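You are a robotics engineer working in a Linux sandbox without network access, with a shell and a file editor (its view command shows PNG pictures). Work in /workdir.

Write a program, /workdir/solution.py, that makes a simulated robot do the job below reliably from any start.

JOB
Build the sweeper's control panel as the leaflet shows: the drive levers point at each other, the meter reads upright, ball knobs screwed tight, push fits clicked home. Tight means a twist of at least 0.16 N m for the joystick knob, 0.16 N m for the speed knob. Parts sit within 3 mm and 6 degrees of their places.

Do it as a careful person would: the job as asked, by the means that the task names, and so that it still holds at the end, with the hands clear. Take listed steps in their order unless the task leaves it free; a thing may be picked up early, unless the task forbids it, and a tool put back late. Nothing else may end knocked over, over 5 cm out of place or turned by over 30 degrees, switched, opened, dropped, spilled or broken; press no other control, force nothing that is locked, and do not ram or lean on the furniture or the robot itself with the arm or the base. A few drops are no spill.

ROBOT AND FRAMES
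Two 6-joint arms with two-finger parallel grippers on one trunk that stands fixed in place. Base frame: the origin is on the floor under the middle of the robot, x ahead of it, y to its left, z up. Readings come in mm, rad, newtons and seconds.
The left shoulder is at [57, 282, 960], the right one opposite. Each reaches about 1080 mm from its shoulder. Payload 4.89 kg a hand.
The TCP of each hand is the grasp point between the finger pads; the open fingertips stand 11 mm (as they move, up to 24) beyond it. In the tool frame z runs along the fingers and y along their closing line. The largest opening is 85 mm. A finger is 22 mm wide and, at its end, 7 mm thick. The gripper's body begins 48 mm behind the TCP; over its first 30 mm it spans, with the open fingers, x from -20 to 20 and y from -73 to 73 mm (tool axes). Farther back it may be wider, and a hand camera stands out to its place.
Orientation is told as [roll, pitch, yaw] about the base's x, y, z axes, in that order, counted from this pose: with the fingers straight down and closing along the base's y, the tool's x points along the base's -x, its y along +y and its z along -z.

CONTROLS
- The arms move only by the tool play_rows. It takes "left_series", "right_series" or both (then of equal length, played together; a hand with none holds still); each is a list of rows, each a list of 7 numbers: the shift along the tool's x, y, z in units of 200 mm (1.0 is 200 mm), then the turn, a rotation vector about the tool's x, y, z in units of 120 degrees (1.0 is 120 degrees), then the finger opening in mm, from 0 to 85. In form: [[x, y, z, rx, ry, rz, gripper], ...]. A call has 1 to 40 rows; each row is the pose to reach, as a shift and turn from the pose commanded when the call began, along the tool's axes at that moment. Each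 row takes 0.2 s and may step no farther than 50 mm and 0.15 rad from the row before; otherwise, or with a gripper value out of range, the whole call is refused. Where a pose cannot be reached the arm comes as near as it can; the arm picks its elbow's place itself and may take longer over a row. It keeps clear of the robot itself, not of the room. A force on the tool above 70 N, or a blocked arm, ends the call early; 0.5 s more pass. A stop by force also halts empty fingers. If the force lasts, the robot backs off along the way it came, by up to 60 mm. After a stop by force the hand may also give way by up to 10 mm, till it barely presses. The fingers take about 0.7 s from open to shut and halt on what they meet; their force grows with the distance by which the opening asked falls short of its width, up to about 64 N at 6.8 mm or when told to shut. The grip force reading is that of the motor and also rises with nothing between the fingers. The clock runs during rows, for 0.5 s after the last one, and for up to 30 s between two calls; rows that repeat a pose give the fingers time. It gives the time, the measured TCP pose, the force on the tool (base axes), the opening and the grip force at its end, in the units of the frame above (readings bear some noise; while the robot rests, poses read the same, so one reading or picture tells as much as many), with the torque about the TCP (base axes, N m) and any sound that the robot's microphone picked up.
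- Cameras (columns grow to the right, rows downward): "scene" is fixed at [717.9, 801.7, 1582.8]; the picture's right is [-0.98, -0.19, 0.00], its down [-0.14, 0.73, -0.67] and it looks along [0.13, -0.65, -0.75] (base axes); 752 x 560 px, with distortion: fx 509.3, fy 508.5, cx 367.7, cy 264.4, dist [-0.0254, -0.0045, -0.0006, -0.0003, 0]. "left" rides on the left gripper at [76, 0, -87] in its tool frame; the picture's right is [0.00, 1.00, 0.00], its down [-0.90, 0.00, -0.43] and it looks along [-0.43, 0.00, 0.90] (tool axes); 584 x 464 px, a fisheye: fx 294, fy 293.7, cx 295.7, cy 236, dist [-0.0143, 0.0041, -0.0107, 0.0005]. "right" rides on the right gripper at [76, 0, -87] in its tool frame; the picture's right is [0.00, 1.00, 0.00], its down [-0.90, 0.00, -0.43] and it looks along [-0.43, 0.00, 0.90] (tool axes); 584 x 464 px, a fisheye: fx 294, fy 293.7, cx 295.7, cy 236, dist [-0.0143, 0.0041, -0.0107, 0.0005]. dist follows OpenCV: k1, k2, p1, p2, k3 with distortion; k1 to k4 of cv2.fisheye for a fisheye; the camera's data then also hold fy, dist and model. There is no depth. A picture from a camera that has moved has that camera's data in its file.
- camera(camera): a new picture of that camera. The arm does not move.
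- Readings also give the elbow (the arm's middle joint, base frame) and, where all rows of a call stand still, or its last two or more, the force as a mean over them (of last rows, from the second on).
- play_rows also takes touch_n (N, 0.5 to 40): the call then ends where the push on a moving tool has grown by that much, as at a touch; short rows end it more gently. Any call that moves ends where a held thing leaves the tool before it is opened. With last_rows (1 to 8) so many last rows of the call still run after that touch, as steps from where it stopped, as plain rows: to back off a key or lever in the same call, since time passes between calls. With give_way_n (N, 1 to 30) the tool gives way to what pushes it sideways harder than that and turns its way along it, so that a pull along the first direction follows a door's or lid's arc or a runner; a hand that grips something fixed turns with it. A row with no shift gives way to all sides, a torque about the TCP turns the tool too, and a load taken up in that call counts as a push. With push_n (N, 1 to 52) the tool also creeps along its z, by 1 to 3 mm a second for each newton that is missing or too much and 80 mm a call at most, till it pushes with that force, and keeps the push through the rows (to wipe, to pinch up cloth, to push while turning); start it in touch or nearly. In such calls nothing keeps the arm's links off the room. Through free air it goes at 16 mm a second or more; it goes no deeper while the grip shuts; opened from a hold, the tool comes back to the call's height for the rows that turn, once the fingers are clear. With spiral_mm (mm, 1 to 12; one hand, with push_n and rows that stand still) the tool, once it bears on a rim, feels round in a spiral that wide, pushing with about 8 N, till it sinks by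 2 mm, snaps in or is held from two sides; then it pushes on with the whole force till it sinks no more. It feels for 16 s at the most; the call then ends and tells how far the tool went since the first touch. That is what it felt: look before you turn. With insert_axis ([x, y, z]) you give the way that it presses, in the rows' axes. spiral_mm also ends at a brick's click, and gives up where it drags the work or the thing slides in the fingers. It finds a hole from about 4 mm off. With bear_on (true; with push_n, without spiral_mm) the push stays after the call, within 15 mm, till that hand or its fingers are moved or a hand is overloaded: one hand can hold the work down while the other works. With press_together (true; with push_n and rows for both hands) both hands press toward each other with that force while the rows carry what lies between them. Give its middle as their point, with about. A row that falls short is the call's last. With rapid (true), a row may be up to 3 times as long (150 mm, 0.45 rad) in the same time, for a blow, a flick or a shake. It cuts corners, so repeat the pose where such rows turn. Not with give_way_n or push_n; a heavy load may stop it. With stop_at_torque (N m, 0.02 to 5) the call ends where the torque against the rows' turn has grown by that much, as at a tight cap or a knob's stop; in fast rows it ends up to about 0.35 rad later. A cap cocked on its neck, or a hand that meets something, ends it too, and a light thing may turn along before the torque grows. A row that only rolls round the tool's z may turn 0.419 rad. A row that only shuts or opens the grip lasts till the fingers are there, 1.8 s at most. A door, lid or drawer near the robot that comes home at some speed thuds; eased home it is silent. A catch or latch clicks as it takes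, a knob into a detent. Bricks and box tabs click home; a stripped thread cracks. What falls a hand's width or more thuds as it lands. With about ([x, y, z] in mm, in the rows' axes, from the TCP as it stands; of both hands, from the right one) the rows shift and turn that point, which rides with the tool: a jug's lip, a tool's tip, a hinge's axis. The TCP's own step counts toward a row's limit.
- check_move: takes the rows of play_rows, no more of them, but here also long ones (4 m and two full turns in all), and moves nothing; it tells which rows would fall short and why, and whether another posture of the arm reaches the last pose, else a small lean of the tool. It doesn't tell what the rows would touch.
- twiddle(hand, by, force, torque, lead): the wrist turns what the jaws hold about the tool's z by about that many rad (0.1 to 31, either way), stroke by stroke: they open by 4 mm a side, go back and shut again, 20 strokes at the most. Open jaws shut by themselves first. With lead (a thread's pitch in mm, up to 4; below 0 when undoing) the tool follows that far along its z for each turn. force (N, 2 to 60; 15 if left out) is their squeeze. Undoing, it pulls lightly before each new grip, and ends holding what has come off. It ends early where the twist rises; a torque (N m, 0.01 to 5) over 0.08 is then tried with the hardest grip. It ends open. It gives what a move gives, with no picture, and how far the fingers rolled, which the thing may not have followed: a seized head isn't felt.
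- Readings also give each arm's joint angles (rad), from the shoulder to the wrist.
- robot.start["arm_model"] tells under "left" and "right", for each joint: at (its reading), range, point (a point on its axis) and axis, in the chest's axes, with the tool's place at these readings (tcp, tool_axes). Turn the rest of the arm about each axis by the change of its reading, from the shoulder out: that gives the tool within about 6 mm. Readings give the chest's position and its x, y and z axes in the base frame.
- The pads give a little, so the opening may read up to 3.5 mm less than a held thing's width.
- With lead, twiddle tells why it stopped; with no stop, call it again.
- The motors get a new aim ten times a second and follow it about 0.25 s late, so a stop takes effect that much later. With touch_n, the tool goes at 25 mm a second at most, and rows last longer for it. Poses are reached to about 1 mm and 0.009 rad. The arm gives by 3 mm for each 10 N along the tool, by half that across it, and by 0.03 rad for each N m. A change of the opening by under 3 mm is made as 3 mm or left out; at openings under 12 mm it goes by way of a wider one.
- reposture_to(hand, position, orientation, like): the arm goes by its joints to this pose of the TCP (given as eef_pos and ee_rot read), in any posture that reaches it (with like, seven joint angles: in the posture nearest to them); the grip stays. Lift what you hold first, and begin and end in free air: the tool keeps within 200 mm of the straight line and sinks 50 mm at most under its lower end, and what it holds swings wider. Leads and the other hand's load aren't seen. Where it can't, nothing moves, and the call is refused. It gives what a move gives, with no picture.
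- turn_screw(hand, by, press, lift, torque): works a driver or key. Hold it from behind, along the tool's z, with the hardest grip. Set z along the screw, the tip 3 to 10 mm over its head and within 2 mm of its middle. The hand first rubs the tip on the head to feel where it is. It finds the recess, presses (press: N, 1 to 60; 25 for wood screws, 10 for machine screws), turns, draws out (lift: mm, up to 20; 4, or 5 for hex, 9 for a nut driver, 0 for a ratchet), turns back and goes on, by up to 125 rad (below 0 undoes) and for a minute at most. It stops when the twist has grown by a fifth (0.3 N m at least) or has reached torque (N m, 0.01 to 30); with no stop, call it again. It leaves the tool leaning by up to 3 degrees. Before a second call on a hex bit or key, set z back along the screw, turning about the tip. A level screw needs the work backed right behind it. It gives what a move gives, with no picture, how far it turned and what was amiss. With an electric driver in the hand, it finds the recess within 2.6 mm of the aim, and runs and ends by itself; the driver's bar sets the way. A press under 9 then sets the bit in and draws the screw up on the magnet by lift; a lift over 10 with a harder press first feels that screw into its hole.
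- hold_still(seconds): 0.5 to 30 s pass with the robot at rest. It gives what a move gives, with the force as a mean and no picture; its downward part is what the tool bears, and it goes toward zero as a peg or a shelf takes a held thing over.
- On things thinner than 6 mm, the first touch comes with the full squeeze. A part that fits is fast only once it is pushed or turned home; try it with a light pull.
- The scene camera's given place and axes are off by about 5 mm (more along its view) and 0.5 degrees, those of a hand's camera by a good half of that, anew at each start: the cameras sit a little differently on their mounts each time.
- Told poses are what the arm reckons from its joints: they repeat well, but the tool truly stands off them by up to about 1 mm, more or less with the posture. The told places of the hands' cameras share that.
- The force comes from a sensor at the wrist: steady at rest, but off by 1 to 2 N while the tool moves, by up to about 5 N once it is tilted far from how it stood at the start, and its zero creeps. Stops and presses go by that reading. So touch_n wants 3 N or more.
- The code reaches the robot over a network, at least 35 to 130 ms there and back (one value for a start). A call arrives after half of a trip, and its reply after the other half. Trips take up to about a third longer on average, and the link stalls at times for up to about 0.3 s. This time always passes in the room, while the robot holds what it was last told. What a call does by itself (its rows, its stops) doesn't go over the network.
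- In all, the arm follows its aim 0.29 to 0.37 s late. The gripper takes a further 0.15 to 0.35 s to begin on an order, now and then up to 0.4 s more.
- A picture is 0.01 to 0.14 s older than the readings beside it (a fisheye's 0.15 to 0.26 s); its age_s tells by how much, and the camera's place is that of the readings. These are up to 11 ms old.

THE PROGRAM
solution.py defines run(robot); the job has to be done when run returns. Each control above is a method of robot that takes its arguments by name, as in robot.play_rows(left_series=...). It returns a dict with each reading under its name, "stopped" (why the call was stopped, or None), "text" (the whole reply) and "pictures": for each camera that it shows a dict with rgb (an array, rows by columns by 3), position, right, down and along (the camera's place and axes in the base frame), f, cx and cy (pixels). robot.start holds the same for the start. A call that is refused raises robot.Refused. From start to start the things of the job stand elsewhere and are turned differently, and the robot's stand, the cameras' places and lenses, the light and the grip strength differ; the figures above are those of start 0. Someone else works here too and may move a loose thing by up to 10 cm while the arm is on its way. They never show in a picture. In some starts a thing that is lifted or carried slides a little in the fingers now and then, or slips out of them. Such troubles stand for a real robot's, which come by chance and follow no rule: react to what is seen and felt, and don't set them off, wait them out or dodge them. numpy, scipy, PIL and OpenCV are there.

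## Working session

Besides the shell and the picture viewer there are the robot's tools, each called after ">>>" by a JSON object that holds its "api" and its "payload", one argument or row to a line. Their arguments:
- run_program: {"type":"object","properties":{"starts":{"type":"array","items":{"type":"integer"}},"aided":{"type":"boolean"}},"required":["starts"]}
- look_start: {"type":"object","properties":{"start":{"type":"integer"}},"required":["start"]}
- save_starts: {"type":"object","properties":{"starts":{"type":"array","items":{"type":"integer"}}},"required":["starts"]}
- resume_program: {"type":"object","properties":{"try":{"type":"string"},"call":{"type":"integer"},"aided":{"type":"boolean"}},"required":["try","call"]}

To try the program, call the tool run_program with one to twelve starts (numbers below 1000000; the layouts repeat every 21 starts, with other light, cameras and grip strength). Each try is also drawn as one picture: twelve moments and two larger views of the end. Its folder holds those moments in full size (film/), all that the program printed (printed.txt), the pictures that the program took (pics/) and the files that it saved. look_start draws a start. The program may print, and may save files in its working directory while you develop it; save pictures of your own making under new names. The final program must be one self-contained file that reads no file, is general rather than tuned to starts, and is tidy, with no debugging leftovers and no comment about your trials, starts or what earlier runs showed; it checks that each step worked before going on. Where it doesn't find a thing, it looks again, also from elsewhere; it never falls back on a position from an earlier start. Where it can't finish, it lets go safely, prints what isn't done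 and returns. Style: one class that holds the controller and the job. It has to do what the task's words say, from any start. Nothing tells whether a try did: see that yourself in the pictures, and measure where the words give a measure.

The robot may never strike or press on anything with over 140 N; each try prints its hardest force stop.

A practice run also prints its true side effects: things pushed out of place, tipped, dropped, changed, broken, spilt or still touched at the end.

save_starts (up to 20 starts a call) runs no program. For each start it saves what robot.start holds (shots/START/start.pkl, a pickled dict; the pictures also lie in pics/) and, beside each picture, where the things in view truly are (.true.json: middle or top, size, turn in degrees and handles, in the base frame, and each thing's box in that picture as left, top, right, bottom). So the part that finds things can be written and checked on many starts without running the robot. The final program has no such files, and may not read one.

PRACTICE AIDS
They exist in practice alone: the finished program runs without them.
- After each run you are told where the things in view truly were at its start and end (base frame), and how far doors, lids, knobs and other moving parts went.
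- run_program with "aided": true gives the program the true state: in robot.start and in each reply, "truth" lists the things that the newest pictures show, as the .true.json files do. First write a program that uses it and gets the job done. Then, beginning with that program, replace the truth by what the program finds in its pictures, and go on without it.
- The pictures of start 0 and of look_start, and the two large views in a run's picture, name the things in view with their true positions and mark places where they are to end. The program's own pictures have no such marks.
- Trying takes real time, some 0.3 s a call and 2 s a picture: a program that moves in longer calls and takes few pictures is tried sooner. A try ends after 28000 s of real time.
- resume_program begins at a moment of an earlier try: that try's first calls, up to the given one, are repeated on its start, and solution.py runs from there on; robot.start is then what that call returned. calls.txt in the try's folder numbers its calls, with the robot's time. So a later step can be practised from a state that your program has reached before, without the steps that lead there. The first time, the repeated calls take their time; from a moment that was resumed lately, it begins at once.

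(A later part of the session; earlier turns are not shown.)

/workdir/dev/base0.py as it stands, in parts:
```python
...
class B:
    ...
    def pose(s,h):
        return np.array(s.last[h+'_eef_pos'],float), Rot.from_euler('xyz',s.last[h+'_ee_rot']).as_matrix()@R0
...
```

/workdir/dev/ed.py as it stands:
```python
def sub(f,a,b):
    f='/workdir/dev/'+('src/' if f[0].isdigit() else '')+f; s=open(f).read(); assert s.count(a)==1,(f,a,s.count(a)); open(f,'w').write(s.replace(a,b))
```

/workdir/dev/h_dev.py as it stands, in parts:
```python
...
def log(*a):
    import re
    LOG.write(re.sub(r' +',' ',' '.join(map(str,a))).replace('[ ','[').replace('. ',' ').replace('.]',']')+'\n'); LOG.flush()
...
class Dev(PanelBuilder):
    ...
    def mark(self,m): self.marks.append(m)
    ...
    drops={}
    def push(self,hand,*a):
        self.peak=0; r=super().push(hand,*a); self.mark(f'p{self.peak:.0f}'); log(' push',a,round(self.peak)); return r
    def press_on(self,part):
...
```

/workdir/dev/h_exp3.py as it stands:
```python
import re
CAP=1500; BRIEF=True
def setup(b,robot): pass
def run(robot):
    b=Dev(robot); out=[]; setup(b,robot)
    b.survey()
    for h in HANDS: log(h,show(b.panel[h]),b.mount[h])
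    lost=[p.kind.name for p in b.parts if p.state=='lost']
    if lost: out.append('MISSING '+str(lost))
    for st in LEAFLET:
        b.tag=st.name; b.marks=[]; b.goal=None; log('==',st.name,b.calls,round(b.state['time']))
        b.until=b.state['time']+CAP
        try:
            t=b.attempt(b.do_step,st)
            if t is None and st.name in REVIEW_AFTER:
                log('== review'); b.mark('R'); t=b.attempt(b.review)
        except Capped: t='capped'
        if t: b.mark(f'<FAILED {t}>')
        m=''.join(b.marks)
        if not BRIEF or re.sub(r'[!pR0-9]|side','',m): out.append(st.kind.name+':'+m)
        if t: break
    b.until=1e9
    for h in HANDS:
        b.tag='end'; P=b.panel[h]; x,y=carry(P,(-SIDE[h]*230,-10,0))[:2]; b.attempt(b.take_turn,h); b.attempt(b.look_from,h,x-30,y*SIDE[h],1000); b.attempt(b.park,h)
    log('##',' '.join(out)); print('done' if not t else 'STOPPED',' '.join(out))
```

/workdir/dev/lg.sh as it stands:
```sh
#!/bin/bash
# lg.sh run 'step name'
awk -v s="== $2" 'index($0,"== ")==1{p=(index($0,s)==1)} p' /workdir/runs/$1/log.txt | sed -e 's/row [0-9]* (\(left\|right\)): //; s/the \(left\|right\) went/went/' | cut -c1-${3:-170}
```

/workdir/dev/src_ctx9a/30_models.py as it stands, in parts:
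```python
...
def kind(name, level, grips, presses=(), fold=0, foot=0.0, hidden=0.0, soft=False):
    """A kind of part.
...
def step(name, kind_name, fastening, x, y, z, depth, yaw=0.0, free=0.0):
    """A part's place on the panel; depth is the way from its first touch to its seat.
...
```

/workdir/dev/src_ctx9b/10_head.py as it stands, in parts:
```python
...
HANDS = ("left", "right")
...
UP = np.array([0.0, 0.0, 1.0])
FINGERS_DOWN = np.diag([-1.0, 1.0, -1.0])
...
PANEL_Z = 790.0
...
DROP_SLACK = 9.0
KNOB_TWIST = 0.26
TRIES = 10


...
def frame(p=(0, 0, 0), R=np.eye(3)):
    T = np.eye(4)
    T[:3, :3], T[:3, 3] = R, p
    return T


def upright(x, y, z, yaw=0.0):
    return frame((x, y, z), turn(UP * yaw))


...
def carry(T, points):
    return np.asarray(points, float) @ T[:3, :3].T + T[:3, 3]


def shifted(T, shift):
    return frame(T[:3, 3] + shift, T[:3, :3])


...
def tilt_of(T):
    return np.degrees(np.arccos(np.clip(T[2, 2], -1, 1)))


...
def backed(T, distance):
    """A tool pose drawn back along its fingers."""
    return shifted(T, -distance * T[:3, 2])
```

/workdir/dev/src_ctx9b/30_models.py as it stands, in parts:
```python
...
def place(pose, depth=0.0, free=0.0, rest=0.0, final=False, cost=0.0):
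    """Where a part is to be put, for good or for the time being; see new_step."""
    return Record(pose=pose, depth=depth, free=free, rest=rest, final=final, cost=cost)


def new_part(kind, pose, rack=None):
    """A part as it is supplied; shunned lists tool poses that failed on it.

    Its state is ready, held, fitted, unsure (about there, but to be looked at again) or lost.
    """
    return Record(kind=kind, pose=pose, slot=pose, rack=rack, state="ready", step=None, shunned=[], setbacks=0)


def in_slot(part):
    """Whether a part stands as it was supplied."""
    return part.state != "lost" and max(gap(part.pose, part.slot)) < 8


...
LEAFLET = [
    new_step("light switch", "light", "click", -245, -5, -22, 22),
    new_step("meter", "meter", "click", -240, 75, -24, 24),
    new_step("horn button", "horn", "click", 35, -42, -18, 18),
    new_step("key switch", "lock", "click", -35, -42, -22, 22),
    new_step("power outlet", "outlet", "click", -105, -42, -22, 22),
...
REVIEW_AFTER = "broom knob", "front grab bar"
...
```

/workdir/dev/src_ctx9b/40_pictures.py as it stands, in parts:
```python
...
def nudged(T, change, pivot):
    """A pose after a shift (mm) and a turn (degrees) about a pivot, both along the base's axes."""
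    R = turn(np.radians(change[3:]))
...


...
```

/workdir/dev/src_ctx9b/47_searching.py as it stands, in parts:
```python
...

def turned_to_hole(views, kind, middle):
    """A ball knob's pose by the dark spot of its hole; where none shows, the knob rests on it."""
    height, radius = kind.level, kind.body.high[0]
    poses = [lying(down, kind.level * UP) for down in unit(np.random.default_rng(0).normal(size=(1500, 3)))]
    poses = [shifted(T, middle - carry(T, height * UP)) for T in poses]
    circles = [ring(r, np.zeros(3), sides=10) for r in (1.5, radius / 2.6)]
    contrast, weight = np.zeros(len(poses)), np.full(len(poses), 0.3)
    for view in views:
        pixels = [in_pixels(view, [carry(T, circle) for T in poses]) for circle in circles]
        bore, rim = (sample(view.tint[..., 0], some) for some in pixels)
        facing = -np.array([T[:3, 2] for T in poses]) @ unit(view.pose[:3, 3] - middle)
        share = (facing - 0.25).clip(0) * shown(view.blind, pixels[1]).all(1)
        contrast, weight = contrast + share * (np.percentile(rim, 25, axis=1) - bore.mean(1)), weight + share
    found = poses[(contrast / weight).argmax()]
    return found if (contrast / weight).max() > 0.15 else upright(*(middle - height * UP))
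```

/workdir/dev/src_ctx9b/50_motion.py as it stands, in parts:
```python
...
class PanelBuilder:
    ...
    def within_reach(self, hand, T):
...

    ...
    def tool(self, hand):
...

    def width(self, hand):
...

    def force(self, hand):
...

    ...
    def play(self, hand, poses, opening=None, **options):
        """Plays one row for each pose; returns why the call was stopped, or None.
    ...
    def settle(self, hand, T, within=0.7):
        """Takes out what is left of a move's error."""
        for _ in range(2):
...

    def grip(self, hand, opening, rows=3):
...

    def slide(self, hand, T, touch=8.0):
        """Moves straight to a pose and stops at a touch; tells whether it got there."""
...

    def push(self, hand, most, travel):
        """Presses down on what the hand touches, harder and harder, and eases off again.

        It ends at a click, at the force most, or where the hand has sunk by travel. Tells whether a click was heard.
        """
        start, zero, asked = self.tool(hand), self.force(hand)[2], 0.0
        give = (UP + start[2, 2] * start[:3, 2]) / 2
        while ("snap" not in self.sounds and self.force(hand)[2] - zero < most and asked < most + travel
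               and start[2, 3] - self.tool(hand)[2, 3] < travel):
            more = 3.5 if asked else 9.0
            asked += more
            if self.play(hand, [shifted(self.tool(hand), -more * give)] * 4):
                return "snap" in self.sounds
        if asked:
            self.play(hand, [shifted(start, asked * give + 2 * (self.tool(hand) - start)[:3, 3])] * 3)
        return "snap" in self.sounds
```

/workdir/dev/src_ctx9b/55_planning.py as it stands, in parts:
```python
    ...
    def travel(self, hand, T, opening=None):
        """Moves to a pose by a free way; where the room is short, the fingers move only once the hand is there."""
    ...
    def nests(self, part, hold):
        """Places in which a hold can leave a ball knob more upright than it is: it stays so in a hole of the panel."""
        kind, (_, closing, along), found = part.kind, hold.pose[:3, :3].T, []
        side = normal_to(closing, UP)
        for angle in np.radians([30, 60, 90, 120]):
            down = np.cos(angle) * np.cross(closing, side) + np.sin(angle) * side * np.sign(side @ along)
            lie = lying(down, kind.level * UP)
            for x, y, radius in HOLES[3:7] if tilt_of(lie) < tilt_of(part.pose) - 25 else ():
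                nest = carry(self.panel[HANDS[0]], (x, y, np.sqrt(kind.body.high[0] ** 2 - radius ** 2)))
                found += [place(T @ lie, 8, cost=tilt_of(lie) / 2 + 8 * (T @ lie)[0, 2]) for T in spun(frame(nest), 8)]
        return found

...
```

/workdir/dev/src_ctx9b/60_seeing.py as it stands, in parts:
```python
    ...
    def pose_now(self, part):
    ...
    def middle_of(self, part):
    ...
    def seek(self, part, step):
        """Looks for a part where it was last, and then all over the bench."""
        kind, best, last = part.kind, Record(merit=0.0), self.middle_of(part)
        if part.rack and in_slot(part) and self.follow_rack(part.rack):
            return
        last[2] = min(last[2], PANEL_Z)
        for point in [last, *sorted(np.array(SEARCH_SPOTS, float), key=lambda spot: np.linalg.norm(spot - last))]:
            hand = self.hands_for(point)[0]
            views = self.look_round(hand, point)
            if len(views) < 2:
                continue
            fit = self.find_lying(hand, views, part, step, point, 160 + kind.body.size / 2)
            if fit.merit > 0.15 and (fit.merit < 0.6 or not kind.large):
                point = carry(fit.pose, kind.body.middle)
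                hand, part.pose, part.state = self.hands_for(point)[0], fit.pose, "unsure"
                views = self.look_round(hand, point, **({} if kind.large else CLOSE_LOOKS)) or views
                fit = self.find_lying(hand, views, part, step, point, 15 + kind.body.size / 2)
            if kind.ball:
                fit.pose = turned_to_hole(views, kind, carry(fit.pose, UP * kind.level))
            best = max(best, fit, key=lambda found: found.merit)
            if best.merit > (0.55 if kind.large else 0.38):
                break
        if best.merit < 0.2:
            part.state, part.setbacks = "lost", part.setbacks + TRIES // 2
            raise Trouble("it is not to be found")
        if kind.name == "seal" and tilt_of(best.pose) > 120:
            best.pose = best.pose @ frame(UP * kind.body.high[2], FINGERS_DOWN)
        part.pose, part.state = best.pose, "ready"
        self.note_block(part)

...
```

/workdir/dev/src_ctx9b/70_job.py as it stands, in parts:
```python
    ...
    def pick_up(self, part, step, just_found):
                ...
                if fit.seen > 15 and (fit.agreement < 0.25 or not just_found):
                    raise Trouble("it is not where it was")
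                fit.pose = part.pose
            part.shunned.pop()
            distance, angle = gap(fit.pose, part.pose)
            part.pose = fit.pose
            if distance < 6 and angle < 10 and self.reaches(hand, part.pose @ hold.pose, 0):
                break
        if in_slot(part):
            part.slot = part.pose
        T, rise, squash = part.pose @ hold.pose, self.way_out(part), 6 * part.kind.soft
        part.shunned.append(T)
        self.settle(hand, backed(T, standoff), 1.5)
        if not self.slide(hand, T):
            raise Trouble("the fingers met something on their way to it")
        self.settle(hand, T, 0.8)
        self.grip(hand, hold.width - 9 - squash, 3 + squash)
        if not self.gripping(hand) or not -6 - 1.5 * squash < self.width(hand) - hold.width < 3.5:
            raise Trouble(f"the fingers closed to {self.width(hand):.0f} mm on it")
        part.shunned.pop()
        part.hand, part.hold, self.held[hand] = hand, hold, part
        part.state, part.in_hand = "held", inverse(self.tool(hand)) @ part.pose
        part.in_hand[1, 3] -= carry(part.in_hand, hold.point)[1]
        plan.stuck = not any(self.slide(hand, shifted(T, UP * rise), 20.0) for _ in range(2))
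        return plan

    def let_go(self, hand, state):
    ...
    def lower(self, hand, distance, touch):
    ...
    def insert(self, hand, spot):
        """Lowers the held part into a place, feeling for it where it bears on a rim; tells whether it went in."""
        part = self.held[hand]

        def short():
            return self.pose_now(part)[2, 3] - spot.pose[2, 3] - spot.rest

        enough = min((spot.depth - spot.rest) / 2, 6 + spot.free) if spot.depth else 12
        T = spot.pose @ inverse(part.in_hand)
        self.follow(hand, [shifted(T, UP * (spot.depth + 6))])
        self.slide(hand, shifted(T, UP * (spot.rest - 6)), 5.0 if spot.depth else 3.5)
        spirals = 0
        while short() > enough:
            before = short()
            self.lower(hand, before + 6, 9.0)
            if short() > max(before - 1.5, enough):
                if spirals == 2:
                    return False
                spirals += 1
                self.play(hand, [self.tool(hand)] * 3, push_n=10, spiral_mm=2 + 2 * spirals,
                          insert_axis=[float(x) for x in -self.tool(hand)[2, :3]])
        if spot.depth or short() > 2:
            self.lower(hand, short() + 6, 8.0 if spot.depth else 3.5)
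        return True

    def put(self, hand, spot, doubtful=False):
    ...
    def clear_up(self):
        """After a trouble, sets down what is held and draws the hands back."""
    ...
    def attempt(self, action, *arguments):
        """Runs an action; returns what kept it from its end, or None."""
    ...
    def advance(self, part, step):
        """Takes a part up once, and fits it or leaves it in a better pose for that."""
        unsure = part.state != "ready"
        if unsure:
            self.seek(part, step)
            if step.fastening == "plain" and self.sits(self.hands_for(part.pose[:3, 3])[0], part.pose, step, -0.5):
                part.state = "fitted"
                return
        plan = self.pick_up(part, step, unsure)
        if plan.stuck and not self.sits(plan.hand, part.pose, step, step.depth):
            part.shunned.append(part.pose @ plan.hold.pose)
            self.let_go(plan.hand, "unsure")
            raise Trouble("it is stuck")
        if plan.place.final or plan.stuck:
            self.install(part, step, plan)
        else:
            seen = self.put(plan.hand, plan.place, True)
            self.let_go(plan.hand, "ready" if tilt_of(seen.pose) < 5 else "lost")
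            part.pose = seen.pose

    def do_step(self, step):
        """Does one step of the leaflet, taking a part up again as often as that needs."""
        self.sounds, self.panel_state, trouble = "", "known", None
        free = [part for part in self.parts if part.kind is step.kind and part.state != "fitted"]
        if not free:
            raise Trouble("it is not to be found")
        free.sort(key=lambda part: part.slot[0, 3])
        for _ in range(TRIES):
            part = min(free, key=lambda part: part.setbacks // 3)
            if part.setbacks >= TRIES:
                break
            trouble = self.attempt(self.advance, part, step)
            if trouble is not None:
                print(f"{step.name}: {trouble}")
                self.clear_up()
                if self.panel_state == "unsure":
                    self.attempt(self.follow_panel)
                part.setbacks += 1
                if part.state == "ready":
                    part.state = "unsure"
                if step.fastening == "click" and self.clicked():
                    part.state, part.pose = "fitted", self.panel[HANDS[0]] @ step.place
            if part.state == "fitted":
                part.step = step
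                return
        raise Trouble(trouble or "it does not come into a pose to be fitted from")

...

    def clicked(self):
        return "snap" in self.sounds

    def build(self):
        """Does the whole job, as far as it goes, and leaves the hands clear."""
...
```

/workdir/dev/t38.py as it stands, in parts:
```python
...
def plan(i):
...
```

View /tmp/m.png

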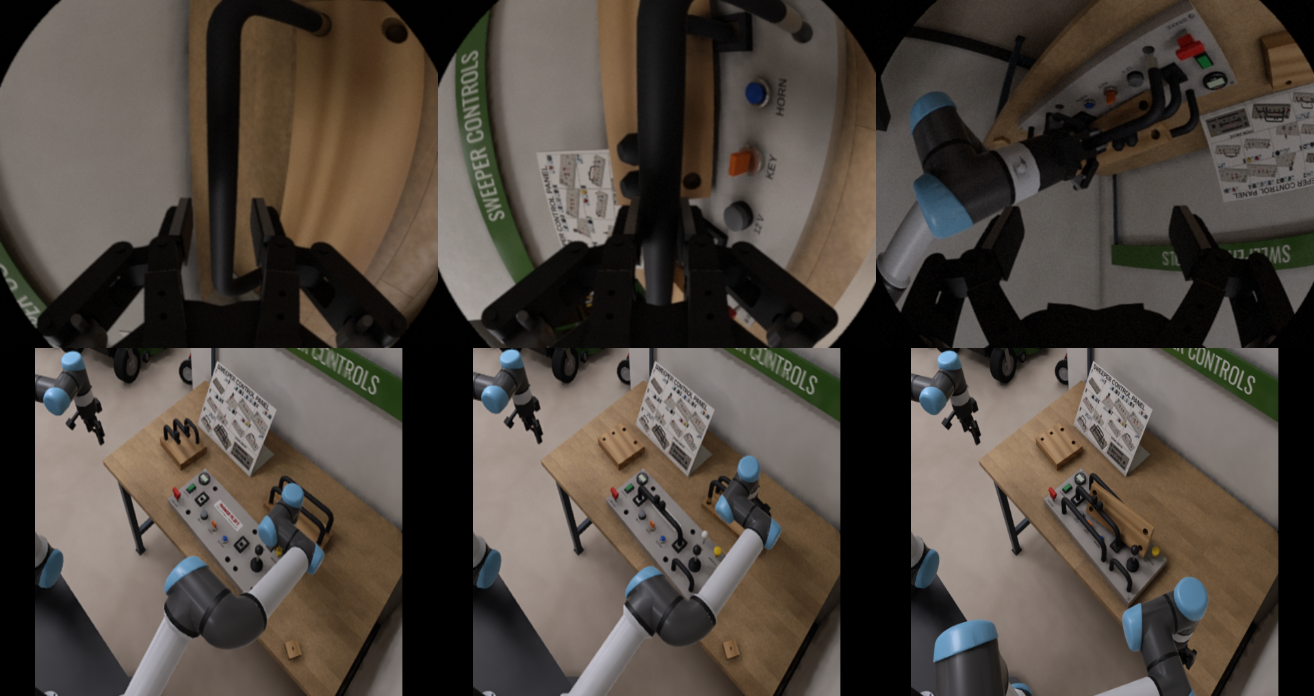

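```bash
cd /workdir/dev; export OMP_NUM_THREADS=1 OPENBLAS_NUM_THREADS=1; cat ed.py; python - <<'E'
from ed import *
sub('50_motion.py','''        It ends at a click, at the force most, or where the hand has sunk by travel. Tells whether a click was heard.
        """
        start, zero, asked = self.tool(hand), self.force(hand)[2], 0.0
        give = (UP + start[2, 2] * start[:3, 2]) / 2
        while ("snap" not in self.sounds and self.force(hand)[2] - zero < most and asked < most + travel
               and start[2, 3] - self.tool(hand)[2, 3] < travel):
            more = 3.5 if asked else 9.0
            asked += more
            if self.play(hand, [shifted(self.tool(hand), -more * give)] * 4):
                return "snap" in self.sounds
        if asked:
            self.play(hand, [shifted(start, asked * give + 2 * (self.tool(hand) - start)[:3, 3])] * 3)
        return "snap" in self.sounds
''','''        After a first firm push it ends at a click, at the force most, or where the hand has sunk by travel. Tells
        whether a click was heard.
        """
        start, zero, asked = self.tool(hand), self.force(hand)[2], 0.0
        give = (UP + start[2, 2] * start[:3, 2]) / 2
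        while not asked or (not self.clicked() and self.force(hand)[2] - zero < most and asked < most + travel
                            and start[2, 3] - self.tool(hand)[2, 3] < travel):
            more = 3.5 if asked else 9.0
            asked += more
            if self.play(hand, [shifted(self.tool(hand), -more * give)] * 4):
                return self.clicked()
        self.play(hand, [shifted(start, asked * give + 2 * (self.tool(hand) - start)[:3, 3])] * 3)
        return self.clicked()

    def clicked(self):
        return "snap" in self.sounds
''')
sub('70_job.py','''    def clicked(self):
        return "snap" in self.sounds

''','')
sub('70_job.py','''        if in_slot(part):
            part.slot = part.pose
''','''        if in_slot(part) and tilt_of(part.pose) < 4:
            part.slot = part.pose
''')
sub('70_job.py','''        self.settle(hand, T, 0.8)
        self.grip(hand''','''        self.settle(hand, T, 0.8)
        unloaded = self.force(hand)[2]
        self.grip(hand''')
sub('70_job.py','''        plan.stuck = not any(self.slide(hand, shifted(T, UP * rise), 20.0) for _ in range(2))
        return plan
''','''        plan.stuck = not self.lift(hand, T, rise, unloaded)
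        return plan

    def lift(self, hand, T, rise, unloaded):
        """Lifts a part that is gripped at a pose, without the rack that it stands in; tells whether it came free."""
        part = self.held[hand]
        if part.kind.hidden and 4 < tilt_of(part.pose) < 15:
            straighten = np.r_[0, 0, 0, np.degrees(np.cross(part.pose[:3, 2], UP))]
            T = nudged(T, straighten, carry(part.pose, UP * part.kind.hidden / 2))
            self.slide(hand, self.within_reach(hand, T), 12.0)
        free = any(self.slide(hand, shifted(T, UP * rise), 20.0) for _ in range(2))
        if free and part.rack and unloaded - self.force(hand)[2] > HEAVIEST:
            self.slide(hand, T, 20.0)
            return False
        return free
''')
sub('10_head.py','KNOB_TWIST = 0.26\n','KNOB_TWIST = 0.26\nHEAVIEST = 6.0\n')
sub('70_job.py','''            self.lower(hand, short() + 6, 8.0 if spot.depth else 3.5)
        return True
''','''            self.lower(hand, short() + 6, 8.0 if spot.depth else 3.5)
        return np.hypot(*(self.pose_now(part) - spot.pose)[:2, 3]) < 7
''')
sub('70_job.py','''            self.let_go(plan.hand, "ready" if tilt_of(seen.pose) < 5 else "lost")
''','''            self.let_go(plan.hand, "ready" if tilt_of(seen.pose) < 5 and not part.kind.ball else "lost")
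''')
sub('70_job.py','''        for _ in range(TRIES):
            part = min''','''        for _ in range(3 * TRIES):
            part = min''')
sub('70_job.py','''                print(f"{step.name}: {trouble}")
                self.clear_up()
                if self.panel_state == "unsure":
                    self.attempt(self.follow_panel)
                part.setbacks += 1
                if part.state == "ready":
                    part.state = "unsure"
                if step.fastening == "click" and self.clicked():
                    part.state, part.pose = "fitted", self.panel[HANDS[0]] @ step.place
''','''                print(f"{step.name}: {trouble}")
                self.recover(part, step)
''')
sub('70_job.py','''    def do_step(self, step):
''','''    def recover(self, part, step):
        """Frees the hands after a trouble, and notes what is no longer known.

        A ball knob that may have rolled is taken to lie on its top, so that it is turned over till its hole shows.
        """
        self.clear_up()
        if self.panel_state == "unsure":
            self.attempt(self.follow_panel)
        part.setbacks += 1
        if part.state == "ready":
            part.state = "unsure"
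        if part.kind.ball and part.hold is not None:
            part.pose = frame(carry(part.pose, UP * part.kind.level) + UP * part.kind.level, FINGERS_DOWN)
        if step.fastening == "click" and self.clicked():
            part.state, part.pose = "fitted", self.panel[HANDS[0]] @ step.place

    def do_step(self, step):
''')
sub('30_models.py','''    return Record(kind=kind, pose=pose, slot=pose, rack=rack, state="ready", step=None, shunned=[], setbacks=0)''','''    return Record(kind=kind, pose=pose, slot=pose, rack=rack, state="ready", hold=None, step=None, shunned=[],
                  setbacks=0)''')
sub('60_seeing.py','''        kind, best, last = part.kind, Record(merit=0.0), self.middle_of(part)
''','''        kind, best, last, attitude = part.kind, Record(merit=0.0), self.middle_of(part), part.pose[:3, :3]
''')
sub('60_seeing.py','''                fit.pose = turned_to_hole(views, kind, carry(fit.pose, UP * kind.level))
''','''                centre = carry(fit.pose, UP * kind.level)
                on_stem = centre[2] > PANEL_Z + step.place[2, 3]
                fit.pose = turned_to_hole(views, kind, centre, np.eye(3) if on_stem else attitude)
''')
sub('47_searching.py','''def turned_to_hole(views, kind, middle):
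    """A ball knob's pose by the dark spot of its hole; where none shows, the knob rests on it."""''','''def turned_to_hole(views, kind, middle, attitude):
    """A ball knob's pose by the dark spot of its hole; where none shows, it has the given attitude."""''')
sub('47_searching.py','''else upright(*(middle - height * UP))''','''else frame(middle - height * attitude[:, 2], attitude)''')
sub('55_planning.py','''np.sin(angle) * side * np.sign(side @ along)
            lie''','''np.sin(angle) * side * np.sign(side @ along + 1e-9)
            lie''')
E
grep -n "def lying" -A12 src/20_shapes.py; python build.py; python lint.py | grep -v shadows
```

```text
def sub(f,a,b):
    f='/workdir/dev/'+('src/' if f[0].isdigit() else '')+f; s=open(f).read(); assert s.count(a)==1,(f,a,s.count(a)); open(f,'w').write(s.replace(a,b))
126:def lying(down, middle, height=0.0):
127-    """The pose that turns a direction of a shape downward, with its middle at this height over the origin."""
128-    R = Rotation.align_vectors([-UP], [down])[0].as_matrix()
129-    return frame(height * UP - R @ middle, R)
130-
131-
132-def centre_of(body):
133-    return np.average([piece.points.mean(0) for piece in body.solids], axis=0,
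134-                      weights=[ConvexHull(piece.points).volume for piece in body.solids])
135-
136-
137-def lies(body):
138-    """The different ways in which a shape rests on level ground, the lowest first."""
unused ['run', '__init__']
fields []
[] 2234
```

```bash
cd /workdir/dev; export OMP_NUM_THREADS=1 OPENBLAS_NUM_THREADS=1; python - <<'E'
from ed import *
sub('70_job.py','''        self.settle(hand, T, 0.8)
        unloaded = self.force(hand)[2]
''','''        self.settle(hand, T, 0.8)
''')
sub('70_job.py','''        self.settle(hand, backed(T, standoff), 1.5)
''','''        self.settle(hand, backed(T, standoff), 1.5)
        unloaded = self.force(hand)[2]
''')
sub('h_dev.py','''    def push(self,hand,*a):
''','''    def lift(self,hand,T,rise,unloaded):
        part=self.held[hand]
        if self.tips.get(self.tag):
            k=self.tips[self.tag].pop(0); self.mark('tipped')
            T2=nudged(shifted(T,UP*10),np.r_[0,0,0,k*part.pose[:3,0]],carry(part.pose,UP*20)); self.slide(hand,self.within_reach(hand,T2),12.0)
            self.grip(hand,self.width(hand)+30)
        r=super().lift(hand,T,rise,unloaded)
        if part.rack or not r: log(f' lift tilt {tilt_of(part.pose):.1f} weight {unloaded-self.force(hand)[2]:.1f} free {r}')
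        if not r: self.mark('STUCK')
        return r
    tips={}
    def push(self,hand,*a):
''')
E
cat > h_exp9.py <<'E'

_setup=setup
def setup(b,robot):
    global LEAFLET
    rng=np.random.default_rng(int(abs(sum(robot.start['right_eef_pos']))*10)+SALT)
    b.drops={'speed knob':[0.1+0.8*rng.random()],'joystick knob':[0.1+0.8*rng.random()]}
    b.tips={n:[rng.choice([-7,7])] for n in rng.choice(['left drive lever','hand rest','back grab bar','front grab bar'],2,replace=False)}
    log('drops',b.drops,b.tips)
    survey=b.survey
    def s():
        global LEAFLET
        survey(); LEAFLET=[q for q in LEAFLET if q.name in b.drops or q.name in b.tips]
    b.survey=s
SALT=2; REVIEW_AFTER=(); CAP=2500
E
python build.py h_dev.py h_exp3.py; timeout 300 python mock.py 3 | tail -3; python build.py h_dev.py h_exp3.py h_exp9.py
```

```text
done outlet:p0T!p0 bar:sidep0T!p0 bar:sidep0T!p0R
3 sim 689 cpu 26
```

>>> {"api": "run_program", "payload": {
  "starts": [21,24,27,30,33,36],
  "aided": true
}}

```text
start 21: the program ran to its end; ended at 1347 s after 383 calls; force stops 0; side effects: none; picture: runs/028_start21/film.png
truly, at the start (base frame, mm): control panel middle [834.0, 6.0, 819.0], turned -87.0 degrees; drive lever middle [877.0, 469.0, 835.0], turned -85.0 degrees; lever seal middle [762.0, 515.0, 755.0], turned -98.0 degrees; drive lever middle [937.0, 474.0, 835.0], turned -85.0 degrees; lever seal middle [763.0, 425.0, 755.0], turned -114.0 degrees; joystick boot middle [794.0, -563.0, 769.0], turned -81.0 degrees; grab bar middle [1116.0, -186.0, 822.0], turned -86.0 degrees; grab bar middle [1046.0, -191.0, 822.0], turned -86.0 degrees; hand rest middle [998.0, 469.0, 812.0], turned -85.0 degrees; battery meter middle [682.0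, 465.0, 767.0], turned -88.0 degrees; light switch middle [652.0, 336.0, 768.0], turned -116.0 degrees; horn button middle [646.0, -353.0, 766.0], turned -73.0 degrees; key switch middle [647.0, -415.0, 766.0], turned -86.0 degrees; ignition key middle [678.0, -514.0, 775.0], turned -70.0 degrees; power outlet middle [814.0, -365.0, 765.0], turned -91.0 degrees; outlet cover middle [798.0, -433.0, 760.0], turned -66.0 degrees
truly, at the end (base frame, mm): control panel middle [834.0, 6.0, 819.0], turned -87.0 degrees; drive lever middle [877.0, 469.0, 835.0], turned -85.0 degrees; lever seal middle [762.0, 515.0, 755.0], turned -98.0 degrees; drive lever middle [937.0, 474.0, 835.0], turned -85.0 degrees; lever seal middle [763.0, 425.0, 755.0], turned -114.0 degrees; joystick boot middle [794.0, -563.0, 769.0], turned -81.0 degrees; grab bar middle [1116.0, -186.0, 822.0], turned -86.0 degrees; grab bar middle [1046.0, -191.0, 822.0], turned -86.0 degrees; hand rest middle [998.0, 469.0, 812.0], turned -85.0 degrees; battery meter middle [682.0, 465.0, 767.0], turned -88.0 degrees; light switch middle [652.0, 336.0, 768.0], turned -116.0 degrees; horn button middle [646.0, -353.0, 766.0], turned -73.0 degrees; key switch middle [647.0, -415.0, 766.0], turned -86.0 degrees; ignition key middle [678.0, -514.0, 775.0], turned -70.0 degrees; power outlet middle [814.0, -365.0, 765.0], turned -91.0 degrees; outlet cover middle [798.0, -433.0, 760.0], turned -66.0 degrees
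speed knob: it slipped out of the fingers
speed knob: no hold suits it as it lies
speed knob: no hold suits it as it lies
speed knob: no hold suits it as it lies
speed knob: no hold suits it as it lies
speed knob: no hold suits it as it lies
speed knob: no hold suits it as it lies
speed knob: no hold suits it as it lies
speed knob: no hold suits it as it lies
speed knob: no hold suits it as it lies
STOPPED speed:forcedTHUDseekseekseekseekseekseekseekseekseek<FAILED no hold suits it as it lies>

start 24: the program ran to its end; ended at 1691 s after 410 calls; force stops 0; side effects: none; picture: runs/028_start24/film.png
truly, at the start (base frame, mm): control panel middle [808.0, 22.0, 819.0], turned -85.0 degrees; drive lever middle [892.0, 499.0, 835.0], turned -88.0 degrees; lever seal middle [811.0, 526.0, 755.0], turned -102.0 degrees; drive lever middle [952.0, 500.0, 835.0], turned -88.0 degrees; lever seal middle [797.0, 375.0, 755.0], turned -81.0 degrees; joystick boot middle [796.0, -531.0, 769.0], turned -59.0 degrees; grab bar middle [1065.0, -219.0, 822.0], turned -89.0 degrees; grab bar middle [995.0, -220.0, 822.0], turned -89.0 degrees; hand rest middle [1012.0, 492.0, 812.0], turned -88.0 degrees; battery meter middle [669.0, 497.0, 767.0], turned -46.0 degrees; light switch middle [697.0, 416.0, 768.0], turned -113.0 degrees; horn button middle [723.0, -328.0, 766.0], turned -113.0 degrees; key switch middle [718.0, -459.0, 766.0], turned -114.0 degrees; ignition key middle [707.0, -535.0, 775.0], turned -108.0 degrees; power outlet middle [777.0, -326.0, 765.0], turned -94.0 degrees; outlet cover middle [887.0, -473.0, 760.0], turned -125.0 degrees
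truly, at the end (base frame, mm): control panel middle [808.0, 22.0, 819.0], turned -85.0 degrees; drive lever middle [892.0, 499.0, 835.0], turned -88.0 degrees; lever seal middle [811.0, 526.0, 755.0], turned -102.0 degrees; drive lever middle [952.0, 500.0, 835.0], turned -88.0 degrees; lever seal middle [797.0, 375.0, 755.0], turned -81.0 degrees; joystick boot middle [796.0, -531.0, 769.0], turned -59.0 degrees; grab bar middle [1065.0, -219.0, 822.0], turned -89.0 degrees; grab bar middle [995.0, -220.0, 822.0], turned -89.0 degrees; hand rest middle [1012.0, 492.0, 812.0], turned -88.0 degrees; battery meter middle [669.0, 497.0, 767.0], turned -46.0 degrees; light switch middle [697.0, 416.0, 768.0], turned -113.0 degrees; horn button middle [723.0, -328.0, 766.0], turned -113.0 degrees; key switch middle [718.0, -459.0, 766.0], turned -114.0 degrees; ignition key middle [707.0, -535.0, 775.0], turned -108.0 degrees; power outlet middle [777.0, -326.0, 765.0], turned -94.0 degrees; outlet cover middle [887.0, -473.0, 760.0], turned -125.0 degrees
speed knob: it slipped out of the fingers
joystick knob: it slipped out of the fingers
hand rest: no hold suits it as it lies
hand rest: no hold suits it as it lies
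hand rest: no hold suits it as it lies
hand rest: no hold suits it as it lies
hand rest: no hold suits it as it lies
hand rest: no hold suits it as it lies
hand rest: no hold suits it as it lies
hand rest: no hold suits it as it lies
hand rest: no hold suits it as it lies
hand rest: no hold suits it as it lies
STOPPED speed:forcedTHUDseekviaseekviaseekviaseekviaseek joystick:forcedTHUDseekviaseekviaseek rest:seekseekseekseekseekseekseekseekseek<FAILED no hold suits it as it lies>

start 27: the program ran to its end; ended at 2399 s after 825 calls; force stops 0; side effects: none; picture: runs/028_start27/film.png
truly, at the start (base frame, mm): control panel middle [802.0, 24.0, 819.0], turned -85.0 degrees; drive lever middle [909.0, 490.0, 835.0], turned -105.0 degrees; lever seal middle [800.0, 482.0, 755.0], turned -76.0 degrees; drive lever middle [967.0, 474.0, 835.0], turned -105.0 degrees; lever seal middle [802.0, 402.0, 755.0], turned -131.0 degrees; joystick boot middle [817.0, -563.0, 769.0], turned -65.0 degrees; grab bar middle [1076.0, -214.0, 822.0], turned -90.0 degrees; grab bar middle [1006.0, -215.0, 822.0], turned -90.0 degrees; hand rest middle [1022.0, 449.0, 812.0], turned -105.0 degrees; battery meter middle [674.0, 499.0, 767.0], turned -70.0 degrees; light switch middle [699.0, 413.0, 768.0], turned -66.0 degrees; horn button middle [667.0, -332.0, 766.0], turned -105.0 degrees; key switch middle [666.0, -423.0, 766.0], turned -84.0 degrees; ignition key middle [717.0, -569.0, 775.0], turned -62.0 degrees; power outlet middle [743.0, -320.0, 765.0], turned -113.0 degrees; outlet cover middle [759.0, -387.0, 760.0], turned -63.0 degrees
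truly, at the end (base frame, mm): control panel middle [802.0, 24.0, 819.0], turned -85.0 degrees; drive lever middle [909.0, 490.0, 835.0], turned -105.0 degrees; lever seal middle [800.0, 482.0, 755.0], turned -76.0 degrees; drive lever middle [967.0, 474.0, 835.0], turned -105.0 degrees; lever seal middle [802.0, 402.0, 755.0], turned -131.0 degrees; joystick boot middle [817.0, -563.0, 769.0], turned -65.0 degrees; grab bar middle [1076.0, -214.0, 822.0], turned -90.0 degrees; grab bar middle [1006.0, -215.0, 822.0], turned -90.0 degrees; hand rest middle [1022.0, 449.0, 812.0], turned -105.0 degrees; battery meter middle [674.0, 499.0, 767.0], turned -70.0 degrees; light switch middle [699.0, 413.0, 768.0], turned -66.0 degrees; horn button middle [667.0, -332.0, 766.0], turned -105.0 degrees; key switch middle [666.0, -423.0, 766.0], turned -84.0 degrees; ignition key middle [717.0, -569.0, 775.0], turned -62.0 degrees; power outlet middle [743.0, -320.0, 765.0], turned -113.0 degrees; outlet cover middle [759.0, -387.0, 760.0], turned -63.0 degrees
speed knob: it slipped out of the fingers
STOPPED speed:forcedseekviaseekviaseekviaseekviaseekviaseekviaseekviaseekviaseekviaseekviaseekviaseekviaseekviaseekviaseekviaseekviaseekviaseekviaseekviaseekviaseekviaseekviaseekviaseekviaseekviaseekviaseekviaseekviaseekvia<FAILED it does not come into a pose to be fitted from>

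start 30: the program ran to its end; ended at 3753 s after 713 calls; force stops 0; side effects: none; picture: runs/028_start30/film.png
truly, at the start (base frame, mm): control panel middle [824.0, -15.0, 819.0], turned -87.0 degrees; drive lever middle [895.0, 500.0, 835.0], turned -97.0 degrees; lever seal middle [776.0, 488.0, 755.0], turned -109.0 degrees; drive lever middle [954.0, 493.0, 835.0], turned -97.0 degrees; lever seal middle [701.0, 379.0, 755.0], turned -73.0 degrees; joystick boot middle [815.0, -535.0, 769.0], turned -107.0 degrees; grab bar middle [1086.0, -203.0, 822.0], turned -86.0 degrees; grab bar middle [1016.0, -207.0, 822.0], turned -86.0 degrees; hand rest middle [1013.0, 476.0, 812.0], turned -97.0 degrees; battery meter middle [673.0, 481.0, 767.0], turned -115.0 degrees; light switch middle [780.0, 320.0, 768.0], turned -122.0 degrees; horn button middle [665.0, -358.0, 766.0], turned -120.0 degrees; key switch middle [646.0, -418.0, 766.0], turned -115.0 degrees; ignition key middle [720.0, -512.0, 775.0], turned -81.0 degrees; power outlet middle [778.0, -359.0, 765.0], turned -89.0 degrees; outlet cover middle [894.0, -473.0, 760.0], turned -75.0 degrees
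truly, at the end (base frame, mm): control panel middle [824.0, -15.0, 819.0], turned -87.0 degrees; drive lever middle [883.0, 502.0, 835.0], turned -97.0 degrees; lever seal middle [776.0, 488.0, 755.0], turned -109.0 degrees; drive lever middle [941.0, 494.0, 835.0], turned -97.0 degrees; lever seal middle [701.0, 379.0, 755.0], turned -73.0 degrees; joystick boot middle [815.0, -535.0, 769.0], turned -107.0 degrees; grab bar middle [1086.0, -203.0, 822.0], turned -86.0 degrees; grab bar middle [1016.0, -207.0, 822.0], turned -86.0 degrees; hand rest middle [999.0, 477.0, 812.0], turned -97.0 degrees; battery meter middle [673.0, 481.0, 767.0], turned -115.0 degrees; light switch middle [780.0, 320.0, 768.0], turned -122.0 degrees; horn button middle [665.0, -358.0, 766.0], turned -120.0 degrees; key switch middle [646.0, -418.0, 766.0], turned -115.0 degrees; ignition key middle [720.0, -512.0, 775.0], turned -81.0 degrees; power outlet middle [778.0, -362.0, 765.0], turned -88.0 degrees; outlet cover middle [894.0, -473.0, 760.0], turned -75.0 degrees
speed knob: it slipped out of the fingers
joystick knob: it slipped out of the fingers
hand rest: it slipped out of the fingers
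hand rest: the fingers met something on their way to it
hand rest: the fingers met something on their way to it
STOPPED speed:forcedTHUDseekviaseekviaseekviaseek joystick:forcedTHUDseekviaseekviaseekviaseekviaseek rest:viatippedseekseekseek<FAILED capped>

start 33: the program ran to its end; ended at 1455 s after 384 calls; force stops 0; side effects: none; picture: runs/028_start33/film.png
truly, at the start (base frame, mm): control panel middle [826.0, 5.0, 819.0], turned -94.0 degrees; drive lever middle [897.0, 478.0, 835.0], turned -86.0 degrees; lever seal middle [816.0, 529.0, 755.0], turned -70.0 degrees; drive lever middle [957.0, 482.0, 835.0], turned -86.0 degrees; lever seal middle [791.0, 385.0, 755.0], turned -95.0 degrees; joystick boot middle [817.0, -565.0, 769.0], turned -88.0 degrees; grab bar middle [1106.0, -205.0, 822.0], turned -84.0 degrees; grab bar middle [1036.0, -212.0, 822.0], turned -84.0 degrees; hand rest middle [1018.0, 476.0, 812.0], turned -86.0 degrees; battery meter middle [676.0, 459.0, 767.0], turned -58.0 degrees; light switch middle [719.0, 368.0, 768.0], turned -99.0 degrees; horn button middle [646.0, -328.0, 766.0], turned -95.0 degrees; key switch middle [710.0, -426.0, 766.0], turned -106.0 degrees; ignition key middle [717.0, -534.0, 775.0], turned -73.0 degrees; power outlet middle [757.0, -327.0, 765.0], turned -103.0 degrees; outlet cover middle [795.0, -439.0, 760.0], turned -76.0 degrees
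truly, at the end (base frame, mm): control panel middle [826.0, 5.0, 819.0], turned -94.0 degrees; drive lever middle [834.0, 115.0, 842.0], turned -94.0 degrees; lever seal middle [816.0, 529.0, 755.0], turned -70.0 degrees; drive lever middle [962.0, 483.0, 835.0], turned -87.0 degrees; lever seal middle [791.0, 385.0, 755.0], turned -95.0 degrees; joystick boot middle [816.0, -566.0, 769.0], turned -89.0 degrees; grab bar middle [1101.0, -205.0, 822.0], turned -84.0 degrees; grab bar middle [744.0, 46.0, 828.0], turned -94.0 degrees; hand rest middle [1022.0, 476.0, 812.0], turned -87.0 degrees; battery meter middle [676.0, 459.0, 767.0], turned -58.0 degrees; light switch middle [719.0, 368.0, 768.0], turned -99.0 degrees; horn button middle [646.0, -328.0, 766.0], turned -95.0 degrees; key switch middle [710.0, -426.0, 766.0], turned -106.0 degrees; ignition key middle [717.0, -534.0, 775.0], turned -73.0 degrees; power outlet middle [756.0, -327.0, 765.0], turned -104.0 degrees; outlet cover middle [795.0, -439.0, 760.0], turned -76.0 degrees
speed knob: it slipped out of the fingers
joystick knob: it slipped out of the fingers
left drive lever: it slipped out of the fingers
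front grab bar: it slipped out of the fingers
done speed:forcedTHUDseekviaseekviaseek joystick:forcedseekviaseekviaseekviaseek lever:tippedseekp15 bar:tippedseek!p20

start 36: the program ran to its end; ended at 1507 s after 401 calls; force stops 0; side effects: none; picture: runs/028_start36/film.png
truly, at the start (base frame, mm): control panel middle [852.0, 15.0, 819.0], turned -90.0 degrees; drive lever middle [900.0, 497.0, 835.0], turned -110.0 degrees; lever seal middle [669.0, 360.0, 755.0], turned -108.0 degrees; drive lever middle [956.0, 476.0, 835.0], turned -110.0 degrees; lever seal middle [781.0, 368.0, 755.0], turned -69.0 degrees; joystick boot middle [785.0, -511.0, 769.0], turned -64.0 degrees; grab bar middle [1122.0, -187.0, 822.0], turned -81.0 degrees; grab bar middle [1053.0, -198.0, 822.0], turned -81.0 degrees; hand rest middle [1009.0, 446.0, 812.0], turned -110.0 degrees; battery meter middle [693.0, 524.0, 767.0], turned -87.0 degrees; light switch middle [657.0, 424.0, 768.0], turned -86.0 degrees; horn button middle [645.0, -253.0, 766.0], turned -118.0 degrees; key switch middle [749.0, -303.0, 766.0], turned -91.0 degrees; ignition key middle [647.0, -534.0, 775.0], turned -103.0 degrees; power outlet middle [744.0, -374.0, 765.0], turned -87.0 degrees; outlet cover middle [656.0, -328.0, 760.0], turned -74.0 degrees
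truly, at the end (base frame, mm): control panel middle [852.0, 14.0, 819.0], turned -90.0 degrees; drive lever middle [853.0, 125.0, 842.0], turned -90.0 degrees; lever seal middle [669.0, 360.0, 755.0], turned -108.0 degrees; drive lever middle [959.0, 476.0, 835.0], turned -112.0 degrees; lever seal middle [781.0, 368.0, 755.0], turned -69.0 degrees; joystick boot middle [785.0, -511.0, 769.0], turned -64.0 degrees; grab bar middle [1122.0, -187.0, 822.0], turned -81.0 degrees; grab bar middle [1053.0, -198.0, 822.0], turned -81.0 degrees; hand rest middle [766.0, -185.0, 819.0], turned -90.0 degrees; battery meter middle [693.0, 524.0, 767.0], turned -87.0 degrees; light switch middle [657.0, 424.0, 768.0], turned -86.0 degrees; horn button middle [645.0, -253.0, 766.0], turned -118.0 degrees; key switch middle [749.0, -303.0, 766.0], turned -91.0 degrees; ignition key middle [647.0, -534.0, 775.0], turned -103.0 degrees; power outlet middle [744.0, -374.0, 765.0], turned -87.0 degrees; outlet cover middle [656.0, -328.0, 760.0], turned -74.0 degrees
speed knob: it slipped out of the fingers
joystick knob: it slipped out of the fingers
left drive lever: it slipped out of the fingers
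hand rest: it slipped out of the fingers
done speed:forcedTHUDseekviaseekviaseekviaseekviaseekviaseek joystick:forcedTHUDseekviaseekviaseek lever:tippedseekp17 rest:viatippedseekvia!p18
```

```bash
cd /workdir; dev/lg.sh 028_start21 'speed knob' 200 | head -12; echo; dev/lg.sh 028_start27 'speed knob' 200 | grep -E "plan|found|reach 30" | head -40
```

```text
== speed knob 34 63
 plan right part [881.4 -436.5 750 -90 0 ] tool [880.8 -436.4 778.5] z [0.3 -0.1 -10 ] w29 pt(0, 0, 12.5) -> GOAL [928.4 -155 830 -72 0 ] depth 12 cost 4 cpu 0.7
 measure v16 d=[-0.2 0.3 0 0 0 0 ] n58 s 0.97 a 1.00 
 [42 87s] play [913 -242.5 903.6] F [0 -0.4 0.2] w 44.5 g 0.1 heard: thud
 TROUBLE advance Trouble('it slipped out of the fingers')
 seek 44
 lying v[17, 18, 19] at [913.2 -242.6 790 ] reach 175: [928.3 -155 837.3 -86.8 0 ] mid [928.3 -155 850.9] merit 0.06 s 0.08 n137 cpu 11
 lying v[20, 21, 22] at [940 -260 775] reach 175: [928.2 -155 834.8 -87 0.1] mid [928.3 -155 848.3] merit 0.07 s 0.08 n152 cpu 10
 lying v[23, 24, 25] at [710 -260 775] reach 175: [593.9 -99 754.1 -24.7 16.4] mid [597.1 -96.7 767.1] merit 0.05 s 0.12 n75 cpu 8
 lying v[26, 27, 28] at [940 0 775] reach 175: [1070.5 102.4 777.1 139.8 180 ] mid [1070.5 102.4 763.6] merit 0.14 s 0.26 n78 cpu 9
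 lying v[29, 30, 31] at [940 -520 775] reach 175: [758.4 -702.2 775.7 -68.3 130.6] mid [765.6 -694.9 766.8] merit 0.09 s 0.19 n22 cpu 8
 lying v[32, 33, 34] at [1130 -420 775] reach 175: [941.2 -257.5 806.6 -89.9 86 ] mid [954.7 -256.6 807.6] merit 0.09 s 0.61 n7 cpu 7

 plan right part [830.6 -481.6 750 -90 0 ] tool [830.6 -481.6 778.5] z [0 0 -10] w29 pt(0, 0, 12.5) -> GOAL [902 -132.4 830 -69.7 0 ] depth 12 cost 1 cpu 0.2
 lying v[20, 21, 22, 23] at [831.3 -481.5 762.9] reach 30: [818.1 -480 760.7 -91.9 80.1] mid [831.4 -481.1 763.1] merit 0.80 s 0.87 n204 cpu 11
 found [830.4 -481 775.4 180 180 ]
 plan right part [830.4 -481 775.4 180 180 ] tool [822.2 -481 781.5] z [6.4 0 -7.7] w29 pt(0, 0, 12.5) -> via [751.6 -233.7 807.2 180 120 ] depth 8 cost 69 cpu 20.1
 lying v[29, 30, 31, 32] at [739.9 -233.8 800.3] reach 30: [749.9 -242.5 797.5 56.1 77.3] mid [739.8 -234 800.5] merit 0.76 s 0.78 n196 cpu 8
 found [751.4 -234.6 806.5 180 120 ]
 plan right part [751.4 -234.6 806.5 180 120 ] tool [740.6 -234.6 819 ] z [-0 0 -10] w29 pt(0, 0, 12.5) -> via [743.6 -130.1 801 0 90 ] depth 8 cost 42 cpu 19.4
 lying v[38, 39, 40, 41] at [730.5 -130.2 800.4] reach 30: [726.2 -142.1 797.6 -26.1 77.7] mid [731.7 -130 800.5] merit 0.72 s 0.74 n204 cpu 11
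 found [718.8 -130.3 801 138.5 93.7]
 plan right part [718.8 -130.3 801 138.5 93.7] tool [734.9 -131 820.5] z [-1.7 -0 -9.8] w29 pt(0, 0, 12.5) -> via [708.4 178.2 793.4 139.7 60 ] depth 8 cost 40 cpu 24.0
 lying v[47, 48, 49, 50] at [701.1 187.2 798.8] reach 30: [709.6 178.1 793.8 53.4 65.7] mid [701.1 187.1 799.4] merit 0.72 s 0.72 n199 cpu 10
 found [708.7 178.1 792.7 139.7 60 ]
 plan left part [708.7 178.1 792.7 139.7 60 ] tool [697 191.1 817.8] z [2.4 -2.4 -9.4] w29 pt(0, 0, 12.5) -> via [740 520 750 -150 0] depth 0.0 cost 19 cpu 5.0
 lying v[56, 57, 58, 59] at [739.9 520.4 762.8] reach 30: [751.6 519.8 762.6 87.4 88.5] mid [738.1 520.8 762.9] merit 0.80 s 0.81 n216 cpu 11
 found [739.1 520.7 750.4 -150 0 ]
 plan left part [739.1 520.7 750.4 -150 0 ] tool [739.1 520.7 780.9] z [0 0 -10] w29 pt(0, 0, 12.5) -> via [740 520 750 -150 0] depth 0.0 cost 4 cpu 3.3
 lying v[65, 66, 67, 68] at [740.9 520 763 ] reach 30: [752.6 519.2 762.9 85.1 90.5] mid [739 520.3 762.7] merit 0.83 s 0.85 n216 cpu 12
 found [740.1 520.2 750.3 -150 0 ]
 plan left part [740.1 520.2 750.3 -150 0 ] tool [740.1 520.2 780.7] z [0 0 -10] w29 pt(0, 0, 12.5) -> via [740 520 750 -150 0] depth 0.0 cost 4 cpu 3.1
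 lying v[74, 75, 76, 77] at [741.3 519.9 762.8] reach 30: [752.9 518.5 763.3 81.5 91.8] mid [739.5 520 762.9] merit 0.82 s 0.83 n216 cpu 10
 found [740.5 519.9 750.4 -150 0 ]
 plan left part [740.5 519.9 750.4 -150 0 ] tool [740.5 519.9 780.9] z [0 0 -10] w29 pt(0, 0, 12.5) -> via [740 520 750 -150 0] depth 0.0 cost 4 cpu 3.5
 lying v[83, 84, 85, 86] at [741.6 520.1 762.9] reach 30: [740.5 520.5 776.3 -81.9 180 ] mid [740.5 520.5 762.7] merit 0.85 s 0.72 n219 cpu 11
 found [740.5 520.5 751.3 -150 0 ]
 plan left part [740.5 520.5 751.3 -150 0 ] tool [740.5 520.5 781.8] z [0 0 -10] w29 pt(0, 0, 12.5) -> via [740 520 750 -150 0] depth 0.0 cost 4 cpu 3.8
 lying v[92, 93, 94, 95] at [742 520.4 763 ] reach 30: [753.5 519.4 763.2 83.6 91.6] mid [740 520.4 762.8] merit 0.81 s 0.83 n216 cpu 12
 found [741 520.4 750.4 -150 0 ]
 plan left part [741 520.4 750.4 -150 0 ] tool [741 520.4 780.9] z [0 0 -10] w29 pt(0, 0, 12.5) -> via [740 520 750 -150 0] depth 0.0 cost 4 cpu 7.0
 lying v[101, 102, 103, 104] at [741.3 520 762.7] reach 30: [752.8 519.1 763.2 84 90.9] mid [739.3 520.3 763 ] merit 0.82 s 0.83 n217 cpu 10
 found [740.4 520.2 750.5 -150 0 ]
 plan left part [740.4 520.2 750.5 -150 0 ] tool [740.4 520.2 781 ] z [0 0 -10] w29 pt(0, 0, 12.5) -> via [740 520 750 -150 0] depth 0.0 cost 4 cpu 3.9
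 lying v[110, 111, 112, 113] at [740.9 520.2 762.6] reach 30: [752.4 520 763 86.2 90.9] mid [738.9 520.6 762.8] merit 0.82 s 0.83 n217 cpu 9
 found [739.9 520.6 750.4 -150 0 ]
 plan left part [739.9 520.6 750.4 -150 0 ] tool [739.9 520.6 780.8] z [0 0 -10] w29 pt(0, 0, 12.5) -> via [740 520 750 -150 0] depth 0.0 cost 4 cpu 3.4
 lying v[119, 120, 121, 122] at [741.3 519.6 763 ] reach 30: [740.4 519.8 776.3 -69.3 180 ] mid [740.4 519.8 762.7] merit 0.83 s 0.71 n219 cpu 9
 found [740.4 519.8 751.3 -150 0 ]
 plan left part [740.4 519.8 751.3 -150 0 ] tool [740.4 519.8 781.8] z [0 0 -10] w29 pt(0, 0, 12.5) -> via [740 520 750 -150 0] depth 0.0 cost 4 cpu 3.2
 lying v[128, 129, 130, 131] at [739.6 520.3 762.8] reach 30: [726.3 519.8 761 -84.4 82.3] mid [739.7 520.3 762.8] merit 0.87 s 0.88 n216 cpu 9
 found [738.7 520.2 750.2 -150 0 ]
 plan left part [738.7 520.2 750.2 -150 0 ] tool [738.7 520.2 780.7] z [0 0 -10] w29 pt(0, 0, 12.5) -> via [740 520 750 -150 0] depth 0.0 cost 4 cpu 3.0
```

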